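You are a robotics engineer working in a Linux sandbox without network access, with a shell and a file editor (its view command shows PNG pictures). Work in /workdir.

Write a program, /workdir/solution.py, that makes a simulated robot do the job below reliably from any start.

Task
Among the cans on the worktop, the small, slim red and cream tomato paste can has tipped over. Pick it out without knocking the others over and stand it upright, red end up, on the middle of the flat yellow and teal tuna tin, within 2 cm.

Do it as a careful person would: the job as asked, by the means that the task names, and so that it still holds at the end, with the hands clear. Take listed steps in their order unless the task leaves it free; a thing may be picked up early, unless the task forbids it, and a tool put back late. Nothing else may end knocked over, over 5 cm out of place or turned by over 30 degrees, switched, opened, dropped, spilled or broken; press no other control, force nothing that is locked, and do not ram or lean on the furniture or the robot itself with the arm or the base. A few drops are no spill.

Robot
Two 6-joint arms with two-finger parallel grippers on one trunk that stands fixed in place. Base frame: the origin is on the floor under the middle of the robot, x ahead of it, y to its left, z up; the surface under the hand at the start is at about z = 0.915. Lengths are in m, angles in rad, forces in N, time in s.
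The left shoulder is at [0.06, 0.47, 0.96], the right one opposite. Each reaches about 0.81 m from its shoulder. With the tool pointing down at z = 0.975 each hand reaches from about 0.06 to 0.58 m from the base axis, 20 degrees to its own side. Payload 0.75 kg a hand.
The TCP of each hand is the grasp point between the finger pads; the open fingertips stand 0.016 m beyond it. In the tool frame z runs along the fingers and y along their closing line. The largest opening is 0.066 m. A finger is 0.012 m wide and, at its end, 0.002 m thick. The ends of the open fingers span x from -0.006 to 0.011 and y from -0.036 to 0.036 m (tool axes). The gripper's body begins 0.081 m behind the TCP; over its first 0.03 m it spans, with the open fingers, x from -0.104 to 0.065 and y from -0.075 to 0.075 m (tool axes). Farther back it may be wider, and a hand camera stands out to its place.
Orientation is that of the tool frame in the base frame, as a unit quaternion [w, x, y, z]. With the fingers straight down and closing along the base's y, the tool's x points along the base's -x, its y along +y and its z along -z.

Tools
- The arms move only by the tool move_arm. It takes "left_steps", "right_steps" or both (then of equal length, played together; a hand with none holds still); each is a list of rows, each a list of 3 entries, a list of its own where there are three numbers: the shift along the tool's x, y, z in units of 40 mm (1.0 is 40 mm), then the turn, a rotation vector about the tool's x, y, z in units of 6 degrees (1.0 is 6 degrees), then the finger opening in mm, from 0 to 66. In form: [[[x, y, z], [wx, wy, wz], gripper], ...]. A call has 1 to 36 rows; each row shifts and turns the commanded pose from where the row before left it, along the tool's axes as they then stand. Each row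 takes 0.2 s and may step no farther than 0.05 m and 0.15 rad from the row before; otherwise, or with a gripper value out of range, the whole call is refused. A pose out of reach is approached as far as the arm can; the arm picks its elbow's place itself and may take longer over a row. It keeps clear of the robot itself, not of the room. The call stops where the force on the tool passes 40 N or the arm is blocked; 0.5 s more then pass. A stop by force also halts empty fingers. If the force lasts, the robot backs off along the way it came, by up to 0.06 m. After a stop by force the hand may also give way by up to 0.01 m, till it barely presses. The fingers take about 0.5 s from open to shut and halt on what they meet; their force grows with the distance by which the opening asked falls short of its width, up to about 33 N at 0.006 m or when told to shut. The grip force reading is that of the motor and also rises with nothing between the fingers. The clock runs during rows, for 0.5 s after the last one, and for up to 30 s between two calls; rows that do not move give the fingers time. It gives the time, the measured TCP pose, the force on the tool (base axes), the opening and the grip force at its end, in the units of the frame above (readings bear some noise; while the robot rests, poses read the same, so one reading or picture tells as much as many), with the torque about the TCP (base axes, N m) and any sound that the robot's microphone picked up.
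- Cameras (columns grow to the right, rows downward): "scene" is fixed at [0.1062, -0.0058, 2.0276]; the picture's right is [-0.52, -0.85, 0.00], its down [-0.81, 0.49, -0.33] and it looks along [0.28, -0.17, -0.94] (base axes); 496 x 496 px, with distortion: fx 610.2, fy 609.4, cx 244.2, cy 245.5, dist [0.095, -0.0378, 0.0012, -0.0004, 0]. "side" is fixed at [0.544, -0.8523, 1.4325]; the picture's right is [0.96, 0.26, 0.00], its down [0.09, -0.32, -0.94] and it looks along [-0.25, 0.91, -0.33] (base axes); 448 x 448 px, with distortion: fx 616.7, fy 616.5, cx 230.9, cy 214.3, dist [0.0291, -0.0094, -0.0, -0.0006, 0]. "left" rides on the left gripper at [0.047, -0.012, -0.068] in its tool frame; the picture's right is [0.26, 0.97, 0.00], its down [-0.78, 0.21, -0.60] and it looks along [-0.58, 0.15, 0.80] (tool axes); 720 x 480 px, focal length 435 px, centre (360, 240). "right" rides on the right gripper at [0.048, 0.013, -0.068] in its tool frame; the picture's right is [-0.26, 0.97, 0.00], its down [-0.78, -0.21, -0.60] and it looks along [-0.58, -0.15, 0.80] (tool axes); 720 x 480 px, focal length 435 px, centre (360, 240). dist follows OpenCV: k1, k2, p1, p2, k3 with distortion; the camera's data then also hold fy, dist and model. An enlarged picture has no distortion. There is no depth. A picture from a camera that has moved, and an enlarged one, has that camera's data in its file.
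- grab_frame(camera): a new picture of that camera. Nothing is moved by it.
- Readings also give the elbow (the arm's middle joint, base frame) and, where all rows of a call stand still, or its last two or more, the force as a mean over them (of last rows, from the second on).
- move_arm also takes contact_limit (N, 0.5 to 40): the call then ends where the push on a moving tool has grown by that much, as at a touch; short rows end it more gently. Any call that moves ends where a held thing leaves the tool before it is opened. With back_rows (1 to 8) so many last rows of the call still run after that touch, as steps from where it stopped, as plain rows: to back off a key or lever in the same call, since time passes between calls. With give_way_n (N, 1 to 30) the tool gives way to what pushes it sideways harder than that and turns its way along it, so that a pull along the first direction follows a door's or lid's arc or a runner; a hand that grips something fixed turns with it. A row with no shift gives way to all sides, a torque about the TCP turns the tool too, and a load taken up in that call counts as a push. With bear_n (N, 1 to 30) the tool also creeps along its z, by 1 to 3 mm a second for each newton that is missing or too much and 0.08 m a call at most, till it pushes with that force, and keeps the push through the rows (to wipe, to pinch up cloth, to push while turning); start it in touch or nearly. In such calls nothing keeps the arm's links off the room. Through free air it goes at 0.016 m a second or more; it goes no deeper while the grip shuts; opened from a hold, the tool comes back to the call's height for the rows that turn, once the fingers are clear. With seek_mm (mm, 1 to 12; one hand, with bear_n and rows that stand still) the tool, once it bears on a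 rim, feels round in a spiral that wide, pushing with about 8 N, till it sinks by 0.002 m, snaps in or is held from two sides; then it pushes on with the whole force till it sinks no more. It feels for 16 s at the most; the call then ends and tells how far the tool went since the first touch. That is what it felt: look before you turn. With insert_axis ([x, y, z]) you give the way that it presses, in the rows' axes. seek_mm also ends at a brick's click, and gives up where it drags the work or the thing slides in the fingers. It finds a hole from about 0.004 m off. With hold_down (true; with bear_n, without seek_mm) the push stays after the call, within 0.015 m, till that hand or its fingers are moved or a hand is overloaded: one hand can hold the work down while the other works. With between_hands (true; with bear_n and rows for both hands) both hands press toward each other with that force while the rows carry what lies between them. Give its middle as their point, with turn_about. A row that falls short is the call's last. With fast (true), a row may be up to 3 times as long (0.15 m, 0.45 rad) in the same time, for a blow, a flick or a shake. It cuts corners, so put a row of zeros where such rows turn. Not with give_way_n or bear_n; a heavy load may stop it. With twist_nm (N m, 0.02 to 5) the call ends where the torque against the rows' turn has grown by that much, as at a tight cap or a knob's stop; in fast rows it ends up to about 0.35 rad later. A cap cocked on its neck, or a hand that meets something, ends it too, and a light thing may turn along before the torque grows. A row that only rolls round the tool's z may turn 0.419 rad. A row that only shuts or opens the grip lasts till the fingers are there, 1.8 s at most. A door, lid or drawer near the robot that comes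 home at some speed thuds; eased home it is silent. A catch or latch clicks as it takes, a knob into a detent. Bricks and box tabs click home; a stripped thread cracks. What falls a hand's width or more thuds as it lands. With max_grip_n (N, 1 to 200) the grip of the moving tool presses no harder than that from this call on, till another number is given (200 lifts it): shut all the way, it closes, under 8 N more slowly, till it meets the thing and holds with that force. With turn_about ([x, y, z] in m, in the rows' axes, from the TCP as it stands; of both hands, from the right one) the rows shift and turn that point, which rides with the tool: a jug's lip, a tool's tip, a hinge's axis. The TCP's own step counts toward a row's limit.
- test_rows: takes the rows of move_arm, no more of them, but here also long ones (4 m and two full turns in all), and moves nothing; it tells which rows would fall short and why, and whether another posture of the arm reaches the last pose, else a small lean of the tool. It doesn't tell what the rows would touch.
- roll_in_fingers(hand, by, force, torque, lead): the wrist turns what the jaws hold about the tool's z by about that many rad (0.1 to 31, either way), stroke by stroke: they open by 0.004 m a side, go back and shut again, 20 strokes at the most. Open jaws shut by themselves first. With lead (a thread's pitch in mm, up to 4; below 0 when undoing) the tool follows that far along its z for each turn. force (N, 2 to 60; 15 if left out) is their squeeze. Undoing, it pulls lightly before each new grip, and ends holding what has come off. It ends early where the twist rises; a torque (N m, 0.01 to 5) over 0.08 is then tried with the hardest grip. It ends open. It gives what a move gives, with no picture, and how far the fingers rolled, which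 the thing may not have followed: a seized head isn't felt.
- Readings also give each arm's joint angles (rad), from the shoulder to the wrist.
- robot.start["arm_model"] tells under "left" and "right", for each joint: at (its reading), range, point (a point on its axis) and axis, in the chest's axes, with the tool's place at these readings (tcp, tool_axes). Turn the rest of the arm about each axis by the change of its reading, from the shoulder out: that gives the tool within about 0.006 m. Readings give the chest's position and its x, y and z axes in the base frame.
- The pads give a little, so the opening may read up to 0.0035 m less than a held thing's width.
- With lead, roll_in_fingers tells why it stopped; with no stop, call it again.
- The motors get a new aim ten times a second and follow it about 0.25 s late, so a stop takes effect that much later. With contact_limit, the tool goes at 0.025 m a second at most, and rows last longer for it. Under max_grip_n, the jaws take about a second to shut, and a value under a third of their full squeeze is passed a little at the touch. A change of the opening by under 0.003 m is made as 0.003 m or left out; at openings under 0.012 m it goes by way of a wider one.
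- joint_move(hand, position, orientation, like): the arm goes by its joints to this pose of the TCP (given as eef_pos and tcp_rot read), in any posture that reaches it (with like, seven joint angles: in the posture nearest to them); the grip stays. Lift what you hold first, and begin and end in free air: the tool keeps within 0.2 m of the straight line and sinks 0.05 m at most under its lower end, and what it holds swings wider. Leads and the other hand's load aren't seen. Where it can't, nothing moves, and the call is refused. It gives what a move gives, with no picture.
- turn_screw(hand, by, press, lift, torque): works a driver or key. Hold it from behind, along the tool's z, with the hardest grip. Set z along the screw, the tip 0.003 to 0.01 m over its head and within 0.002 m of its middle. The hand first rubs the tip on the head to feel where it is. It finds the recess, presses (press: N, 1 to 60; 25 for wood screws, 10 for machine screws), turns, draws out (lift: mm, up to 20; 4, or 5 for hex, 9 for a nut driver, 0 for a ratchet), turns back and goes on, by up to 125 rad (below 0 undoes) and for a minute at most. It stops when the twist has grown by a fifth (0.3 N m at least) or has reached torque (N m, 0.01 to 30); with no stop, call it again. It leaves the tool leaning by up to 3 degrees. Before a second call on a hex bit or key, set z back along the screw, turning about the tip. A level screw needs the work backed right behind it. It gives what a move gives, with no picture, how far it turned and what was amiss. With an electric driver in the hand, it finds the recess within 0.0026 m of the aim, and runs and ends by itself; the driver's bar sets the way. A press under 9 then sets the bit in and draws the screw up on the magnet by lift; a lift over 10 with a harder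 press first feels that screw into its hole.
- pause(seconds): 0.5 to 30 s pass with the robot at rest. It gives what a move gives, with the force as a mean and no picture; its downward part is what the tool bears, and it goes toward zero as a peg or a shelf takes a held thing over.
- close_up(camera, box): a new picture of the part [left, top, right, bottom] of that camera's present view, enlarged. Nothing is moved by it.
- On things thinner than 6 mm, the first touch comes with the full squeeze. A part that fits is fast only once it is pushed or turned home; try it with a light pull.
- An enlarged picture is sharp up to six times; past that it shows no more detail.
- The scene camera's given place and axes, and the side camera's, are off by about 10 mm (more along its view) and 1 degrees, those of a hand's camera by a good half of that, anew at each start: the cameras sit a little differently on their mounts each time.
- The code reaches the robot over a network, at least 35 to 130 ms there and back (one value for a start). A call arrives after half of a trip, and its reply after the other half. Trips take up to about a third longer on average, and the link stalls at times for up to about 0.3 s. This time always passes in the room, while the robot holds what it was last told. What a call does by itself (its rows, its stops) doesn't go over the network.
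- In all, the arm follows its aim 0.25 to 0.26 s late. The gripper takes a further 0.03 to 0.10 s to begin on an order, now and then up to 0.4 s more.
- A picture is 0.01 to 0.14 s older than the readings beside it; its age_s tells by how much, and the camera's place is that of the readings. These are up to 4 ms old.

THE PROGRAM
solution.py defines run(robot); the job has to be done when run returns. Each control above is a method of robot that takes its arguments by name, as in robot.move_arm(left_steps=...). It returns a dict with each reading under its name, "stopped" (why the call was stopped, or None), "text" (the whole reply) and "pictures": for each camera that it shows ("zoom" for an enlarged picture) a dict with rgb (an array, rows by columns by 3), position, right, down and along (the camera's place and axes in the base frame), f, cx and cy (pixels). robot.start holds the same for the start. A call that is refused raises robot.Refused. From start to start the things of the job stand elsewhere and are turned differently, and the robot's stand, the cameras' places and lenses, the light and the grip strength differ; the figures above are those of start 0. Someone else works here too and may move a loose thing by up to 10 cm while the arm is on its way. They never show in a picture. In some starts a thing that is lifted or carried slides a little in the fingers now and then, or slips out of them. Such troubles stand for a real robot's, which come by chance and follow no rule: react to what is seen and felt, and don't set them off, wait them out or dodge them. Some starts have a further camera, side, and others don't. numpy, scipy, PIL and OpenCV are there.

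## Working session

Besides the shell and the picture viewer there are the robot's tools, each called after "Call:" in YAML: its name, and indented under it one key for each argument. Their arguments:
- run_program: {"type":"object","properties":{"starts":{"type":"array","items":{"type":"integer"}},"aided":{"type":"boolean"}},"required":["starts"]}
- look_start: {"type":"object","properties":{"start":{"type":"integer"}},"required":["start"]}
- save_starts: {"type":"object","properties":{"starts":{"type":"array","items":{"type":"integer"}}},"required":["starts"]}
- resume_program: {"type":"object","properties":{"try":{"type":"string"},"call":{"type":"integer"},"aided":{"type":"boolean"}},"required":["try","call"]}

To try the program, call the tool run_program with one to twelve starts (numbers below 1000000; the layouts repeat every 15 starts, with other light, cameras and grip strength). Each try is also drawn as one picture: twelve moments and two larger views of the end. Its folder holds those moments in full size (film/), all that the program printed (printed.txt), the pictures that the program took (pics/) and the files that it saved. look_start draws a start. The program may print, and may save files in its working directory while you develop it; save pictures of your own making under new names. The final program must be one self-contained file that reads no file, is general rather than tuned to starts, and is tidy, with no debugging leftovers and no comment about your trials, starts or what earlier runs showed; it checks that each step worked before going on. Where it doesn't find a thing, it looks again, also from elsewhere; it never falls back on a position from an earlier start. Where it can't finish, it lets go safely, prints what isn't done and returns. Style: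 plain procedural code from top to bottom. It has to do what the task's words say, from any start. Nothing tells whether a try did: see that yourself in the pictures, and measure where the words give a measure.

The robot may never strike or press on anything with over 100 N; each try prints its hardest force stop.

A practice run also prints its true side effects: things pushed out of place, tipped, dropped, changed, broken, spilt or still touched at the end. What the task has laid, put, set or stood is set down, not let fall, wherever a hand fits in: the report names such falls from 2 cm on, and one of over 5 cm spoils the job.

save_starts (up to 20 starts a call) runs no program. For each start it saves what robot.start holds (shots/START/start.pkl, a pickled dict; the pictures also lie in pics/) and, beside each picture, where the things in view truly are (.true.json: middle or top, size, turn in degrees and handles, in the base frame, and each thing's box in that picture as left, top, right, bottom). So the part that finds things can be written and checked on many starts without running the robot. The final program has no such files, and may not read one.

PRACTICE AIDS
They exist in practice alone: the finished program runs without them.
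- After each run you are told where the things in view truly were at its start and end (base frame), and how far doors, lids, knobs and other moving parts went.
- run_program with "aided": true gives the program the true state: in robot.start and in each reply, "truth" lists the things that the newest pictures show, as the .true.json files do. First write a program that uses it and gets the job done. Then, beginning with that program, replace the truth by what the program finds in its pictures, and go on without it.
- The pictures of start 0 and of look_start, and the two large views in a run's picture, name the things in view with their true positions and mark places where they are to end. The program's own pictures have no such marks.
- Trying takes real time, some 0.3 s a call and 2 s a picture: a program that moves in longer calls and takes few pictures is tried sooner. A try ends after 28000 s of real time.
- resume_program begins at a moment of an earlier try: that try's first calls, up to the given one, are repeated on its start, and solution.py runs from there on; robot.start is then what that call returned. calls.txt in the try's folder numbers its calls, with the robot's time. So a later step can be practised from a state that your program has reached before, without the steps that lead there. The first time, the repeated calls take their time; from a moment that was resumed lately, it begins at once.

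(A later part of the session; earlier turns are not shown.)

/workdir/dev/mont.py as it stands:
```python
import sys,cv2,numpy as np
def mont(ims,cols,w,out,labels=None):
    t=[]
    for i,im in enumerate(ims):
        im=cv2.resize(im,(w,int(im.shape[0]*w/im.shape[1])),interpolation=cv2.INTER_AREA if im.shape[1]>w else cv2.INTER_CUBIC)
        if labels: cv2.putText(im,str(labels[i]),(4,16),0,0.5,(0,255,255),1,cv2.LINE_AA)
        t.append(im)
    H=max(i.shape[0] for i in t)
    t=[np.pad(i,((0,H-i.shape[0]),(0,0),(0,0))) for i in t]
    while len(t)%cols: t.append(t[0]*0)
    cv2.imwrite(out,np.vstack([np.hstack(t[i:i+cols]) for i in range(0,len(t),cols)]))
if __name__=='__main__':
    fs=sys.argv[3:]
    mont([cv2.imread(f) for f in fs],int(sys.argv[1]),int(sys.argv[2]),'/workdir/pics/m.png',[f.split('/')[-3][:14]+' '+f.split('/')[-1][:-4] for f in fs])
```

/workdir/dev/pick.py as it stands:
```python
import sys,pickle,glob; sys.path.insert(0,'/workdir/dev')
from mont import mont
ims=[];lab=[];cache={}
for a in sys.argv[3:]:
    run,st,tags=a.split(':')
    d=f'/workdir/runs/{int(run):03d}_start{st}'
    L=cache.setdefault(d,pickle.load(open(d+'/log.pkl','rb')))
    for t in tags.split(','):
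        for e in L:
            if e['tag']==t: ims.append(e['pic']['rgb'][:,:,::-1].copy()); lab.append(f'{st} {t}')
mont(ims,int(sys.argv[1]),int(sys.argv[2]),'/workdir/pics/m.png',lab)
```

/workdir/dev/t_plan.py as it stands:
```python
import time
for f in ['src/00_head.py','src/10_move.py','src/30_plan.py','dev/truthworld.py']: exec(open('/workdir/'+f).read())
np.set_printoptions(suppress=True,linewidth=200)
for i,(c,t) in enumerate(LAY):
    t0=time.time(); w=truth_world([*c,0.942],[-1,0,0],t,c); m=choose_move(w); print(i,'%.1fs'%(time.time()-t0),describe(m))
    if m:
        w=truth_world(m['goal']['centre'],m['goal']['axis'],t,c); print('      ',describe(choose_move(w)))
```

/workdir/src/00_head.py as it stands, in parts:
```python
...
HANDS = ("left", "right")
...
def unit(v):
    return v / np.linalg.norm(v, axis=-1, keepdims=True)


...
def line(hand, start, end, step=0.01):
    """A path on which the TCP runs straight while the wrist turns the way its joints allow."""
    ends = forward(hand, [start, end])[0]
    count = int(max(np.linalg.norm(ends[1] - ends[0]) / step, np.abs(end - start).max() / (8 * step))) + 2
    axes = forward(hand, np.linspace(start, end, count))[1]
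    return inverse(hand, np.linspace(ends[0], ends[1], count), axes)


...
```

View /workdir/pics/m.png

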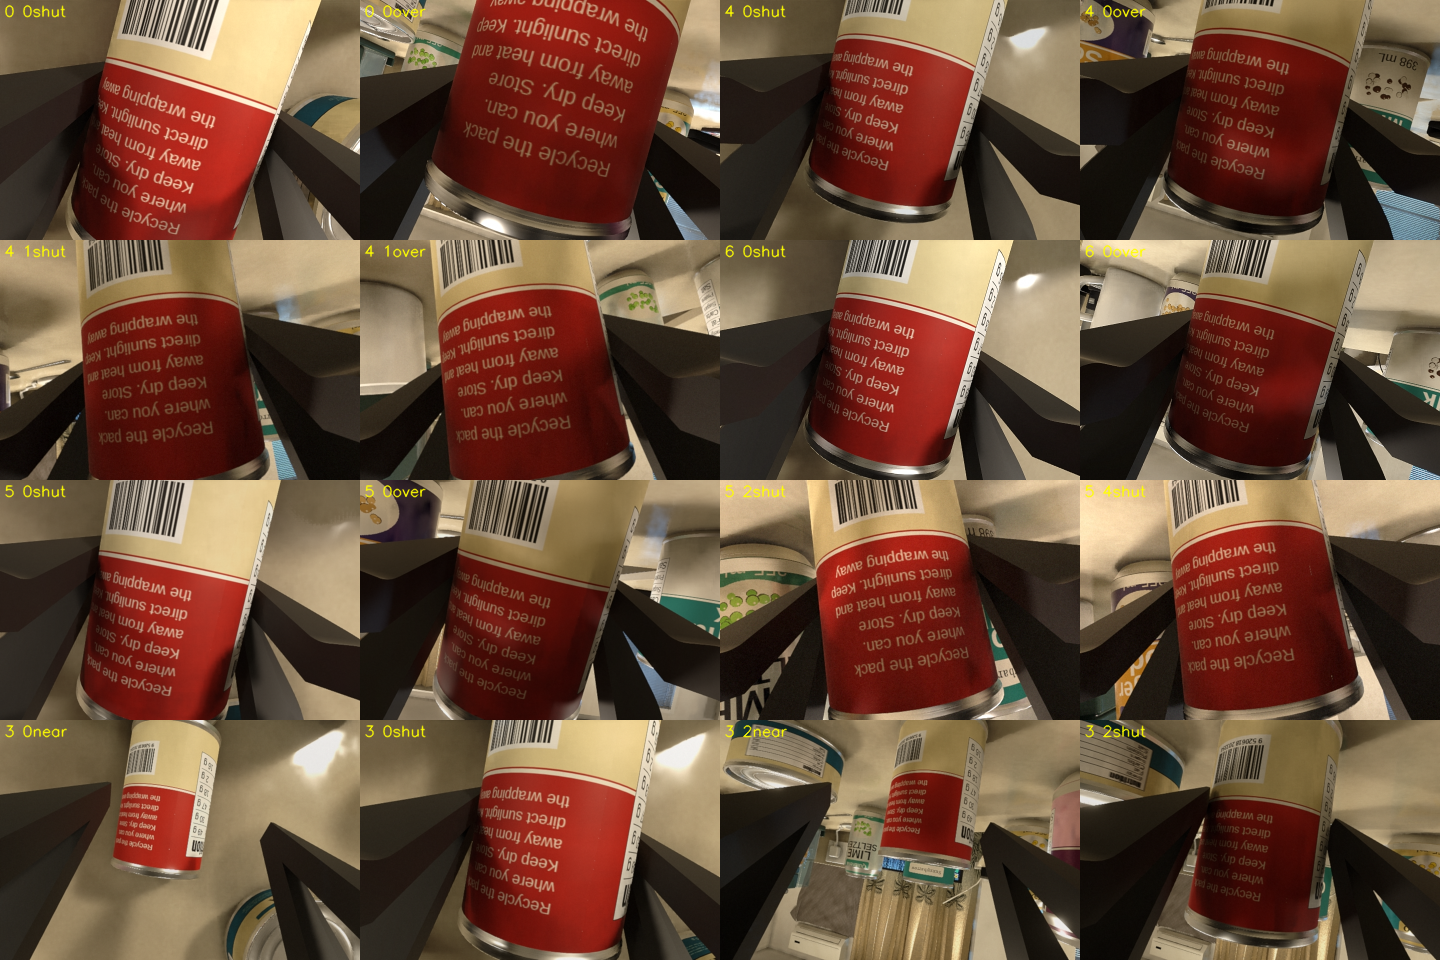

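```bash
cd /workdir; python3 dev/pick.py 5 300 8:9:1zcan,1side,3ztin 8:10:1zcan,1side,2ztin 8:5:1zcan,1side 8:4:1zcan,2ztin 8:6:1zcan,2ztin 8:14:2ztin 8:11:3ztin 8:3:3ztin 8:4:1zover 8:6:1zover 8:10:1zover 8:11:2zover 8:14:1zover
```

```text
(no output)
```

View /workdir/pics/m.png

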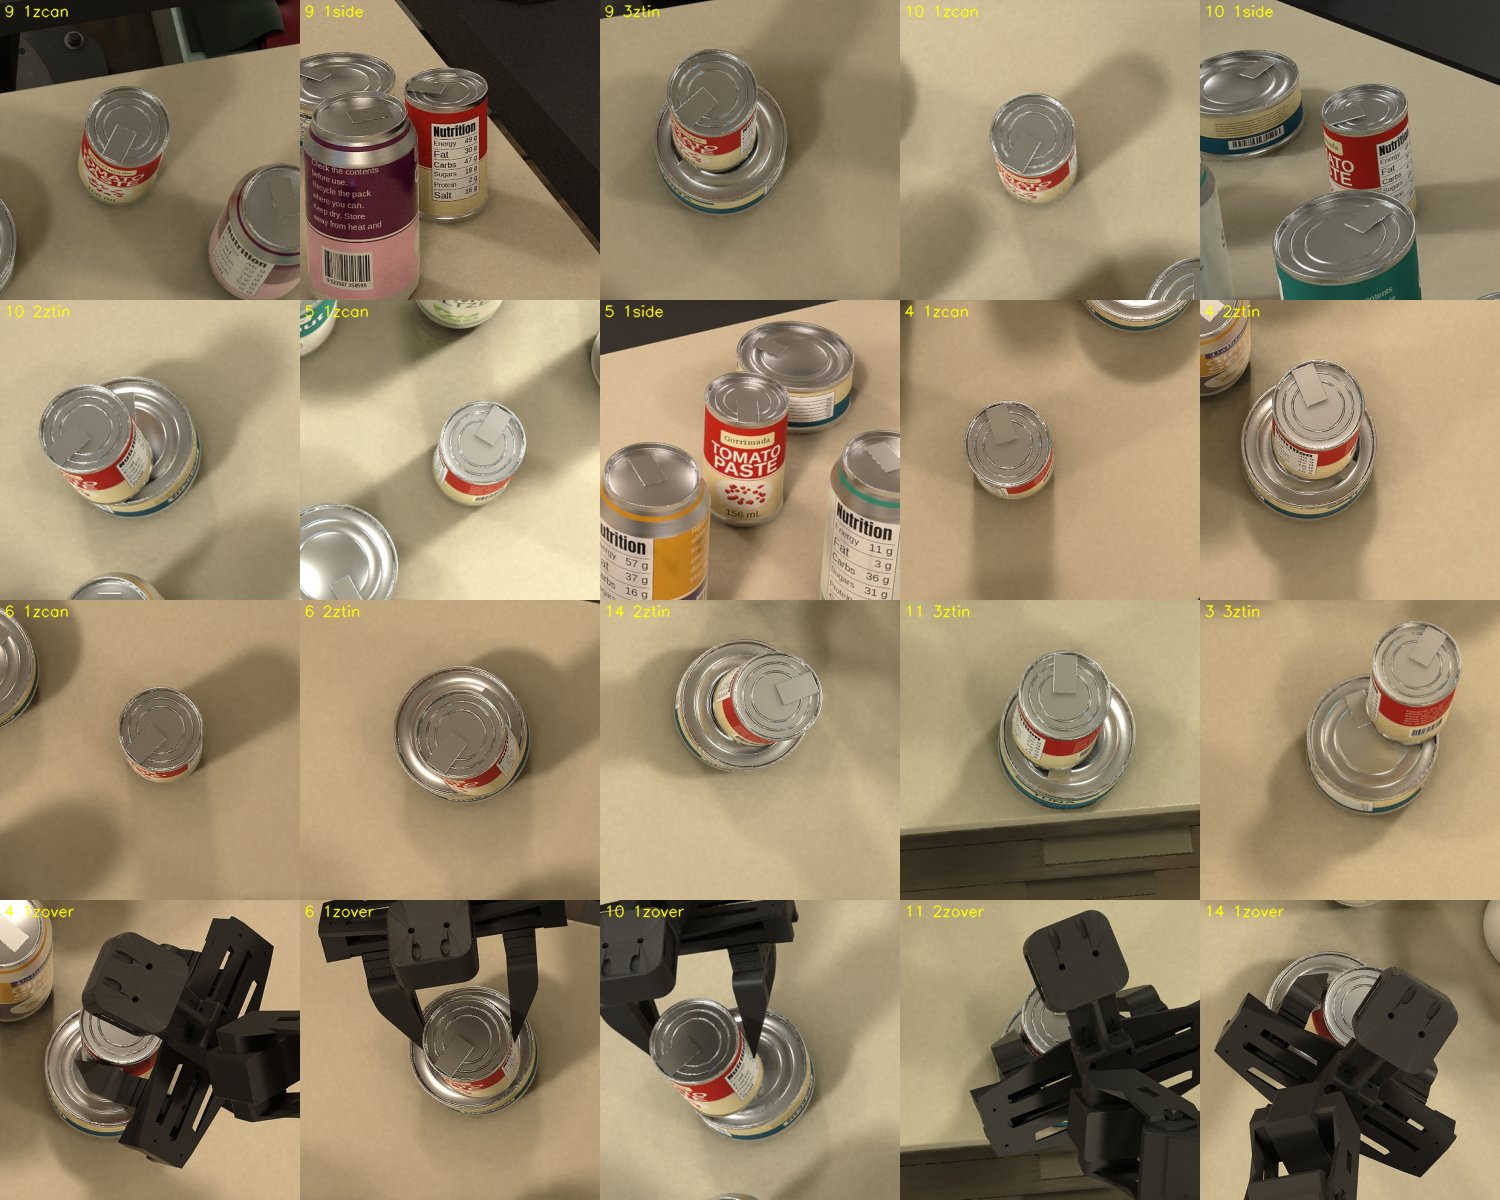

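Call:
save_starts:
  starts: [20,21,22,23,24,25,26,27,28,29,30,31,32,33,34,35,36,37,38,39]

```text
shots/20: start.pkl, pics/000_scene.true.json, pics/000_right.true.json, pics/000_left.true.json, pics/000_side.true.json
shots/21: start.pkl, pics/000_scene.true.json, pics/000_right.true.json, pics/000_left.true.json, pics/000_side.true.json
shots/22: start.pkl, pics/000_scene.true.json, pics/000_right.true.json, pics/000_left.true.json, pics/000_side.true.json
shots/23: start.pkl, pics/000_scene.true.json, pics/000_right.true.json, pics/000_left.true.json, pics/000_side.true.json
shots/24: start.pkl, pics/000_scene.true.json, pics/000_right.true.json, pics/000_left.true.json, pics/000_side.true.json
shots/25: start.pkl, pics/000_scene.true.json, pics/000_right.true.json, pics/000_left.true.json, pics/000_side.true.json
shots/26: start.pkl, pics/000_scene.true.json, pics/000_right.true.json, pics/000_left.true.json, pics/000_side.true.json
shots/27: start.pkl, pics/000_scene.true.json, pics/000_right.true.json, pics/000_left.true.json, pics/000_side.true.json
shots/28: start.pkl, pics/000_scene.true.json, pics/000_right.true.json, pics/000_left.true.json, pics/000_side.true.json
shots/29: start.pkl, pics/000_scene.true.json, pics/000_right.true.json, pics/000_left.true.json, pics/000_side.true.json
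shots/30: start.pkl, pics/000_scene.true.json, pics/000_right.true.json, pics/000_left.true.json, pics/000_side.true.json
shots/31: start.pkl, pics/000_scene.true.json, pics/000_right.true.json, pics/000_left.true.json, pics/000_side.true.json
shots/32: start.pkl, pics/000_scene.true.json, pics/000_right.true.json, pics/000_left.true.json, pics/000_side.true.json
shots/33: start.pkl, pics/000_scene.true.json, pics/000_right.true.json, pics/000_left.true.json, pics/000_side.true.json
shots/34: start.pkl, pics/000_scene.true.json, pics/000_right.true.json, pics/000_left.true.json, pics/000_side.true.json
shots/35: start.pkl, pics/000_scene.true.json, pics/000_right.true.json, pics/000_left.true.json, pics/000_side.true.json
shots/36: start.pkl, pics/000_scene.true.json, pics/000_right.true.json, pics/000_left.true.json, pics/000_side.true.json
shots/37: start.pkl, pics/000_scene.true.json, pics/000_right.true.json, pics/000_left.true.json, pics/000_side.true.json
shots/38: start.pkl, pics/000_scene.true.json, pics/000_right.true.json, pics/000_left.true.json, pics/000_side.true.json
shots/39: start.pkl, pics/000_scene.true.json, pics/000_right.true.json, pics/000_left.true.json, pics/000_side.true.json
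```

```bash
cd /workdir
cat > dev/fing.py <<'EOF'
import pickle,sys
for f in ['src/00_head.py']: exec(open('/workdir/'+f).read())
sys.path.insert(0,'dev'); from mont import mont
np.set_printoptions(precision=4,suppress=True,linewidth=200)
D=[]
for i in range(40):
    s=pickle.load(open(f'shots/{i}/start.pkl','rb'))
    for h in HANDS:
        p=s['pictures'][h]; j=s[h+'_joint angles']
        w,x,y,z=s[h+'_tcp_rot']; R=Rotation.from_quat([x,y,z,w]).as_matrix()
        D.append(dict(h=h,i=i,rgb=p['rgb'],f=p['f'],pos=R.T@(p['position']-s[h+'_eef_pos']),M=np.array([R.T@p[k] for k in('right','down','along')]),w=s[h+'_grip_width']))
NOM={}
for h in HANDS:
    E=[d for d in D if d['h']==h]; M=Rotation.from_matrix([d['M'] for d in E]).mean().as_matrix(); NOM[h]=(np.mean([d['pos'] for d in E],0),M)
    print(h,NOM[h][0],np.std([d['pos'] for d in E],0),M,set(d['f'] for d in E),set(d['w'] for d in E))
def pr(d,P,cam):
    pos,M=NOM[d['h']]; c=(P-pos-cam[:3])@(Rotation.from_rotvec(cam[3:]).as_matrix()@M).T
    return c[...,:2]/c[...,2:]*d['f']+[359.5,239.5]
# model: outline polyline of one finger
Q=np.array([[0.020,0.046,-0.030],[0.006,0.035,0.018],[0.006,0.033,0.018],[-0.006,0.033,0.018],[-0.022,0.033,-0.030]])
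SEG=[(0,1),(2,3),(3,4)]
def samples(d,Q,cam):
    out=[]
    for side in (1,-1):
        uv=pr(d,Q*[1,side,1],cam)
        for a,b in SEG:
            t=np.linspace(0.12,0.88,8 if a==2 else 14)[:,None]*(1 if a==2 else 1)
            dv=unit(uv[b]-uv[a]); n=np.array([dv[1],-dv[0]])*-side
            out.append(np.hstack([uv[a]*(1-t)+uv[b]*t,np.tile(n,(len(t),1))]))
    return np.vstack(out)
if __name__=='__main__':
    for d in D:
        g=cv2.GaussianBlur(np.log(d['rgb'].astype(np.float32).mean(2)+25),(0,0),1.2); d['g']=g; d['cam']=np.zeros(6)
    def match(d,W):
        S=samples(d,Q,d['cam']); k=np.arange(-W,W+0.1,0.5)
        pts=S[:,None,:2]+k[:,None]*S[:,None,2:]
        v=ndimage.map_coordinates(np.exp(d['g']),[pts[...,1],pts[...,0]],order=1,mode='nearest')
        e=(v[:,2:]-v[:,:-2]); e=e*(v[:,:-2]<160); b=e.argmax(1)
        ok=(e.max(1)>10)&(S[:,0]>3)&(S[:,0]<716)&(S[:,1]<476)&(S[:,1]>3)
        d['hit']=pts[np.arange(len(S)),b+1]; d['ok']=ok
    def res(d,Q,cam):
        S=samples(d,Q,cam); return (((d['hit']-S[:,:2])*S[:,2:]).sum(1))*d['ok']
    prior=np.array([0.003]*3+[0.007]*3)
    for it,W in enumerate([45,45,30,20,12,8,5,4,4]):
        sc=max(0.5,W/10)
        for d in D:
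            for _ in range(2):
                match(d,W); d['cam']=least_squares(lambda c:np.r_[res(d,Q,c)/sc,c/prior],d['cam'],loss='soft_l1' if it<2 else 'cauchy',x_scale=prior).x
        from scipy.sparse import lil_matrix
        def full(x):
            q=Q+x[:15].reshape(5,3); return np.concatenate([np.r_[res(d,q,c)/sc,c/prior] for d,c in zip(D,x[15:].reshape(-1,6))]+[x[:15]/0.01])
        n=78; Js=lil_matrix((n*len(D)+15,15+6*len(D)))
        Js[:,:15]=1
        for k in range(len(D)): Js[k*n:(k+1)*n,15+6*k:21+6*k]=1
        x0=np.r_[np.zeros(15),np.concatenate([d['cam'] for d in D])]
        r=least_squares(full,x0,jac_sparsity=Js,loss='soft_l1',x_scale=0.003,max_nfev=12)
        Q=Q+r.x[:15].reshape(5,3)
        for d,c in zip(D,r.x[15:].reshape(-1,6)): d['cam']=c
        print(W,np.median([np.median(np.abs(res(d,Q,d['cam']))) for d in D]))
    print(Q); C=np.array([d['cam'] for d in D]); print(C[::2].mean(0),C[1::2].mean(0),C.std(0),np.abs(C).max(0))
    print(np.sort([np.percentile(np.abs(res(d,Q,d['cam'])),75) for d in D])[-8:])
    pickle.dump((Q,C),open('dev/fing.pkl','wb'))
    ims=[]
    for d in D[:4]:
        im=d['rgb'][:,:,::-1].copy()
        for p in samples(d,Q,d['cam']): cv2.circle(im,(int(p[0]),int(p[1])),2,(0,0,255),-1); cv2.line(im,(int(p[0]),int(p[1])),(int(p[0]+8*p[2]),int(p[1]+8*p[3])),(0,255,0))
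        ims.append(im)
    mont(ims,2,500,'pics/m.png')
EOF
time python3 dev/fing.py
```

```text
left [ 0.0475 -0.0126 -0.0685] [0.0003 0.0003 0.0002] [[ 0.2557  0.9667  0.0002]
 [-0.7759  0.2054 -0.5965]
 [-0.5767  0.1524  0.8026]] {435.4} {0.066, 0.0659, 0.0661}
right [ 0.0476  0.0124 -0.068 ] [0.0005 0.0007 0.0001] [[-0.2563  0.9666  0.    ]
 [-0.7755 -0.2056 -0.5969]
 [-0.577  -0.153   0.8023]] {435.4} {0.066, 0.0659, 0.0661}
45 0.5442719387460004
45 0.2421532117069345
30 0.12287901294525877
20 0.13562027131425114
12 0.0
8 0.134289301724734
5 0.07025962908084793
4 0.026212234484232322
4 0.0307404989650486
[[ 0.0255  0.033  -0.0335]
 [ 0.016   0.0126  0.0137]
 [ 0.0219  0.0204  0.004 ]
 [ 0.0124  0.0228 -0.0179]
 [ 0.0056  0.0247 -0.0368]]
[ 0.0002  0.0034 -0.0004 -0.0011 -0.0004 -0.    ] [-0.0002 -0.004  -0.     -0.0012  0.0018  0.0005] [0.0032 0.0044 0.0044 0.0083 0.0064 0.0065] [0.0096 0.0093 0.0163 0.0567 0.0259 0.0237]
[0.2855 0.292  0.3114 0.3136 0.3139 0.3818 0.3901 0.4404]
real	0m48.252s
user	0m47.529s
sys	0m0.344s
```

View /workdir/pics/m.png

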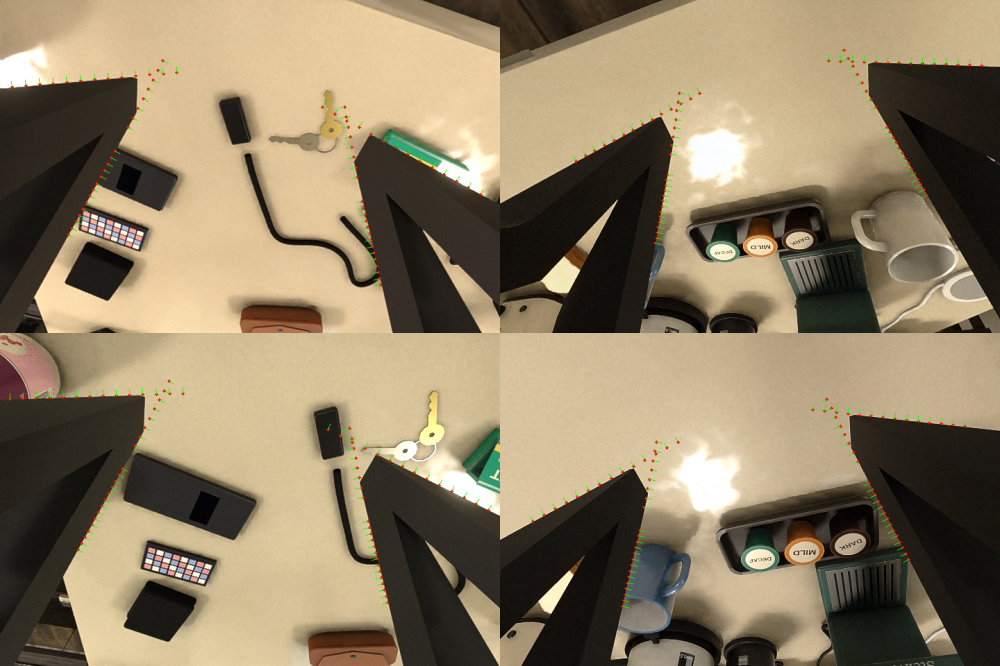

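```bash
cd /workdir && ls -la . src dev runs && cat src/00_head.py src/10_move.py
```

```text
.:
total 60
drwxr-xr-x  8 agent agent  4096 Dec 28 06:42 .
drwxr-xr-x 22 root  root   4096 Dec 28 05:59 ..
drwxr-xr-x  2 agent agent  4096 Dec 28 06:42 dev
drwxr-xr-x  2 agent agent  4096 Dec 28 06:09 pics
drwxr-xr-x 18 agent agent  4096 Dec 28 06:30 runs
drwxr-xr-x 42 agent agent  4096 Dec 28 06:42 shots
-rw-r--r--  1 agent agent 24144 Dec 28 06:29 solution.py
drwxr-xr-x  2 agent agent  4096 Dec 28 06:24 src
drwxr-xr-x  3 agent agent  4096 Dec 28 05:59 start0

dev:
total 76
drwxr-xr-x 2 agent agent 4096 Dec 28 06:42 .
drwxr-xr-x 8 agent agent 4096 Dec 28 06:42 ..
-rw-r--r-- 1 agent agent  396 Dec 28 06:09 an1.py
-rw-r--r-- 1 agent agent  582 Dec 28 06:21 an2.py
-rw-r--r-- 1 agent agent 2075 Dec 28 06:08 ex1.py
-rw-r--r-- 1 agent agent 1868 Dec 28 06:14 ex2.py
-rw-r--r-- 1 agent agent 4348 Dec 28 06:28 ex3.py
-rw-r--r-- 1 agent agent  893 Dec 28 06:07 ex_head.py
-rw-r--r-- 1 agent agent 4147 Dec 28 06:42 fing.pkl
-rw-r--r-- 1 agent agent 3785 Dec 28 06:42 fing.py
-rw-r--r-- 1 agent agent 1981 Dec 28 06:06 kin.py
-rw-r--r-- 1 agent agent  765 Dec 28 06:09 mont.py
-rw-r--r-- 1 agent agent 1466 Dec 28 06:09 ov.py
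-rw-r--r-- 1 agent agent  484 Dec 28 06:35 pick.py
-rw-r--r-- 1 agent agent  309 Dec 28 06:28 showlog.py
-rw-r--r-- 1 agent agent  449 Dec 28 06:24 t_plan.py
-rw-r--r-- 1 agent agent 1547 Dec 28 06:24 truthworld.py

runs:
total 72
drwxr-xr-x 18 agent agent 4096 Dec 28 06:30 .
drwxr-xr-x  8 agent agent 4096 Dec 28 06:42 ..
drwxr-xr-x  4 agent agent 4096 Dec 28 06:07 002_start1
drwxr-xr-x  4 agent agent 4096 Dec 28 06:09 003_start1
drwxr-xr-x  4 agent agent 4096 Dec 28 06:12 004_start0
drwxr-xr-x  4 agent agent 4096 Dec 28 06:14 005_start0
drwxr-xr-x  4 agent agent 4096 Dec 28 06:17 006_start0
drwxr-xr-x  4 agent agent 4096 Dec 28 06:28 007_start1
drwxr-xr-x  4 agent agent 4096 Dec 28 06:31 008_start0
drwxr-xr-x  4 agent agent 4096 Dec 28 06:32 008_start10
drwxr-xr-x  4 agent agent 4096 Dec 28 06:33 008_start11
drwxr-xr-x  4 agent agent 4096 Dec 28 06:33 008_start14
drwxr-xr-x  4 agent agent 4096 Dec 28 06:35 008_start2
drwxr-xr-x  4 agent agent 4096 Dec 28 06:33 008_start3
drwxr-xr-x  4 agent agent 4096 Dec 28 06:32 008_start4
drwxr-xr-x  4 agent agent 4096 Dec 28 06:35 008_start5
drwxr-xr-x  4 agent agent 4096 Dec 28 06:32 008_start6
drwxr-xr-x  4 agent agent 4096 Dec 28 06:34 008_start9

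src:
total 32
drwxr-xr-x 2 agent agent 4096 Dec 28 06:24 .
drwxr-xr-x 8 agent agent 4096 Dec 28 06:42 ..
-rw-r--r-- 1 agent agent 5582 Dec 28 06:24 00_head.py
-rw-r--r-- 1 agent agent 3103 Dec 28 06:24 10_move.py
-rw-r--r-- 1 agent agent 9564 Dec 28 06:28 30_plan.py
"""Stand the tipped-over tomato paste can, red end up, on the middle of the tuna tin.

The program repeats one cycle: survey the worktop, plan one pick-and-place that brings the can
nearer to its goal, and carry it out under the eye of the hand camera. As a rule the can is
first stood up on a free spot of the worktop and then lifted onto the tin.
"""
import itertools

import cv2
import numpy as np
from scipy import ndimage
from scipy.optimize import least_squares
from scipy.spatial.transform import Rotation

# ---------------------------------------------------------------- things (m)

TABLE = 0.915
CAN_R, CAN_H = 0.027, 0.085
TIN_R, TIN_H = 0.043, 0.040
TALL = 0.125                    # height taken for everything else on the worktop
UP = np.array([0.0, 0.0, 1.0])

# ---------------------------------------------------------------- robot

HANDS = ("left", "right")
SHOULDER = {"left": np.array([0.06, 0.47, 0.96]), "right": np.array([0.06, -0.47, 0.96])}
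MIRROR = {"left": -1.0, "right": 1.0}
UPPER_ARM, UPPER_ARM_BEND = np.hypot(0.06, 0.3), np.arctan2(0.06, 0.3)
FOREARM, WRIST_TO_TCP = 0.3, 0.2
TOOL_AT_ZERO = np.array([[0.0, 0, 1], [0, 1, 0], [-1, 0, 0]])
# Joint ranges for planning: inside the real ones, and away from a straight elbow or wrist.
JOINT_LOW = np.array([-2.9, -1.7, 0.50, -2.6, 0.40, -2.9])
JOINT_HIGH = np.array([2.9, 1.15, 3.0, 2.6, 2.1, 2.9])
# A joint trails its command by about this much (rad) in the direction in which it moves.
JOINT_LAG = np.array([0.003, 0.015, 0.007, 0.004, 0.003, 0.003])
OPEN, SHUT = 66, 0
# Balls (x, y, z, radius in the tool frame) that cover the open gripper.
GRIPPER_BALLS = np.array(
    [[x, side * y, z, r] for side in (1, -1) for x, y, z, r in (
        (0.0, 0.034, 0.010, 0.007), (0.0, 0.037, -0.012, 0.013), (0.0, 0.040, -0.035, 0.020),
        (0.016, 0.044, -0.062, 0.018), (-0.016, 0.044, -0.062, 0.018),
        (0.016, 0.058, -0.098, 0.022), (-0.016, 0.058, -0.098, 0.022),
        (0.016, 0.020, -0.100, 0.024), (-0.016, 0.020, -0.100, 0.024),
        (0.048, 0.012, -0.080, 0.018), (-0.098, 0.008, -0.120, 0.022), (-0.072, 0.008, -0.142, 0.024))]
    + [[0.0, 0.0, -0.145, 0.040], [0.0, 0.0, -0.200, 0.040]])
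FOREARM_RADIUS = 0.035


class Retry(Exception):
    """A step did not work out; the job goes on from a new survey."""


# ---------------------------------------------------------------- geometry and kinematics

def unit(v):
    return v / np.linalg.norm(v, axis=-1, keepdims=True)


def level(angle):
    """The horizontal unit vector at this angle from the base's x."""
    return np.array([np.cos(angle), np.sin(angle), 0.0])


def turn(axis, angles):
    """Rotation matrices about coordinate axis 0, 1 or 2."""
    return Rotation.from_rotvec(np.outer(angles, np.eye(3)[axis])).as_matrix()


def ring(centre, axis, radius, count):
    """Points of a circle, and their outward directions."""
    u = unit(np.cross(axis, np.eye(3)[np.argmin(np.abs(axis))]))
    angles = np.arange(count) * 2 * np.pi / count
    out = np.outer(np.cos(angles), u) + np.outer(np.sin(angles), np.cross(axis, u))
    return centre + radius * out, out


def forward(hand, joints):
    """TCP places, tool axes and elbow places for rows of six joint angles."""
    q, sign = np.atleast_2d(joints), MIRROR[hand]
    base = turn(2, sign * q[:, 0])
    elbow = SHOULDER[hand] + (base @ turn(1, q[:, 1] + UPPER_ARM_BEND))[:, :, 2] * UPPER_ARM
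    fore = base @ turn(1, q[:, 1] + q[:, 2] - np.pi / 2)
    axes = fore @ turn(0, sign * q[:, 3]) @ turn(1, q[:, 4]) @ turn(0, sign * q[:, 5]) @ TOOL_AT_ZERO
    return elbow + fore[:, :, 0] * FOREARM + axes[:, :, 2] * WRIST_TO_TCP, axes, elbow


def inverse(hand, places, axes):
    """Rows of joint angles for TCP poses; a pose beyond reach gives a nearly straight elbow."""
    places, axes, sign = np.atleast_2d(places), np.reshape(axes, (-1, 3, 3)), MIRROR[hand]
    wrist = places - axes[:, :, 2] * WRIST_TO_TCP - SHOULDER[hand]
    span = np.clip(np.linalg.norm(wrist, axis=1), 0.05, UPPER_ARM + FOREARM - 0.002)
    yaw = np.arctan2(wrist[:, 1], wrist[:, 0])
    lean = (np.arctan2(np.hypot(wrist[:, 0], wrist[:, 1]), wrist[:, 2])
            - np.arccos((UPPER_ARM ** 2 + span ** 2 - FOREARM ** 2) / (2 * UPPER_ARM * span)))
    bend = np.pi - np.arccos((UPPER_ARM ** 2 + FOREARM ** 2 - span ** 2) / (2 * UPPER_ARM * FOREARM))
    m = (turn(2, yaw) @ turn(1, lean + bend - np.pi / 2)).transpose(0, 2, 1) @ axes @ TOOL_AT_ZERO.T
    return np.stack([sign * yaw, lean - UPPER_ARM_BEND, bend + UPPER_ARM_BEND,
                     sign * np.arctan2(m[:, 1, 0], -m[:, 2, 0]), np.arccos(np.clip(m[:, 0, 0], -1, 1)),
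                     sign * np.arctan2(m[:, 0, 1], m[:, 0, 2])], axis=1)


def in_range(joints, spare=0.0):
    return bool(np.all(joints > JOINT_LOW - spare) and np.all(joints < JOINT_HIGH + spare))


def swing(start, end, step=0.04):
    """A path on which all joints turn evenly."""
    return np.linspace(start, end, int(np.abs(end - start).max() / step) + 2)


def line(hand, start, end, step=0.01):
    """A path on which the TCP runs straight while the wrist turns the way its joints allow."""
    ends = forward(hand, [start, end])[0]
    count = int(max(np.linalg.norm(ends[1] - ends[0]) / step, np.abs(end - start).max() / (8 * step))) + 2
    axes = forward(hand, np.linspace(start, end, count))[1]
    return inverse(hand, np.linspace(ends[0], ends[1], count), axes)


def line_through(hand, postures, step=0.01):
    parts = [line(hand, a, b, step)[1:] for a, b in zip(postures, postures[1:])]
    return np.vstack([postures[0]] + parts)


# ---------------------------------------------------------------- moving

def take_readings(state, reply):
    for hand in HANDS:
        arm = state[hand]
        w, x, y, z = reply[hand + "_tcp_rot"]
        arm["place"] = np.array(reply[hand + "_eef_pos"])
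        arm["axes"] = Rotation.from_quat([x, y, z, w]).as_matrix()
        arm["joints"] = inverse(hand, arm["place"], arm["axes"])[0]
        arm["width"] = reply[hand + "_grip_width"]
        arm["force"] = np.array(reply[hand + "_contact_force"])


def send_rows(robot, state, hand, rows, **options):
    """Play rows; gives the reason why the robot stopped early, or None."""
    for first in range(0, len(rows), 36):
        reply = robot.move_arm(**{hand + "_steps": rows[first:first + 36]}, **options)
        take_readings(state, reply)
        if reply["stopped"]:
            return reply["stopped"]
    return None


def follow(robot, state, hand, path, step=0.015, **options):
    """Run along a joint path that begins at the present posture, leading each joint by its lag."""
    arm = state[hand]
    aims, turned_at = [path[0] + JOINT_LAG * arm["sense"]], path[0].copy()
    for joints in path[1:]:
        moving = np.abs(joints - turned_at) > 0.002
        arm["sense"] = np.where(moving, np.sign(joints - turned_at), arm["sense"])
        turned_at = np.where(moving, joints, turned_at)
        aims.append(joints + JOINT_LAG * arm["sense"])
    places, axes, _ = forward(hand, aims)
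    turns = Rotation.from_matrix(axes[:-1].transpose(0, 2, 1) @ axes[1:]).magnitude()
    effort = np.maximum(np.linalg.norm(np.diff(places, axis=0), axis=1) / step, turns / min(0.12, 7 * step))
    done = np.concatenate([[0.0], np.cumsum(effort + 1e-6)])
    marks = np.linspace(0.0, done[-1], int(done[-1]) + 2)
    places, axes, _ = forward(hand, np.stack([np.interp(marks, done, a) for a in np.transpose(aims)], axis=1))
    shifts = np.einsum("nij,ni->nj", axes[:-1], np.diff(places, axis=0)) / 0.04
    turns = Rotation.from_matrix(axes[:-1].transpose(0, 2, 1) @ axes[1:]).as_rotvec(degrees=True) / 6
    rows = [[shift.tolist(), spin.tolist(), arm["grip"]] for shift, spin in zip(shifts, turns)]
    return send_rows(robot, state, hand, rows, **options)


def go_to(robot, state, hand, place, axes, within=0.002, step=0.012, **options):
    """Move straight to a TCP pose, and correct till the readings agree with it."""
    arm, goal = state[hand], inverse(hand, place, axes)[0]
    if not in_range(goal, spare=0.14):
        raise Retry("a pose is out of reach")
    for _ in range(4):
        stopped = follow(robot, state, hand, line(hand, arm["joints"], goal, 0.004), step, **options)
        if stopped:
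            raise Retry(f"the {hand} arm was stopped ({stopped})")
        if np.linalg.norm(arm["place"] - place) < within:
            return
    if np.linalg.norm(arm["place"] - place) > within + 0.006:
        raise Retry(f"the {hand} arm does not get to its aim")


def set_grip(robot, state, hand, opening):
    state[hand]["grip"] = opening
    send_rows(robot, state, hand, [[[0, 0, 0], [0, 0, 0], opening]] * 3)
```

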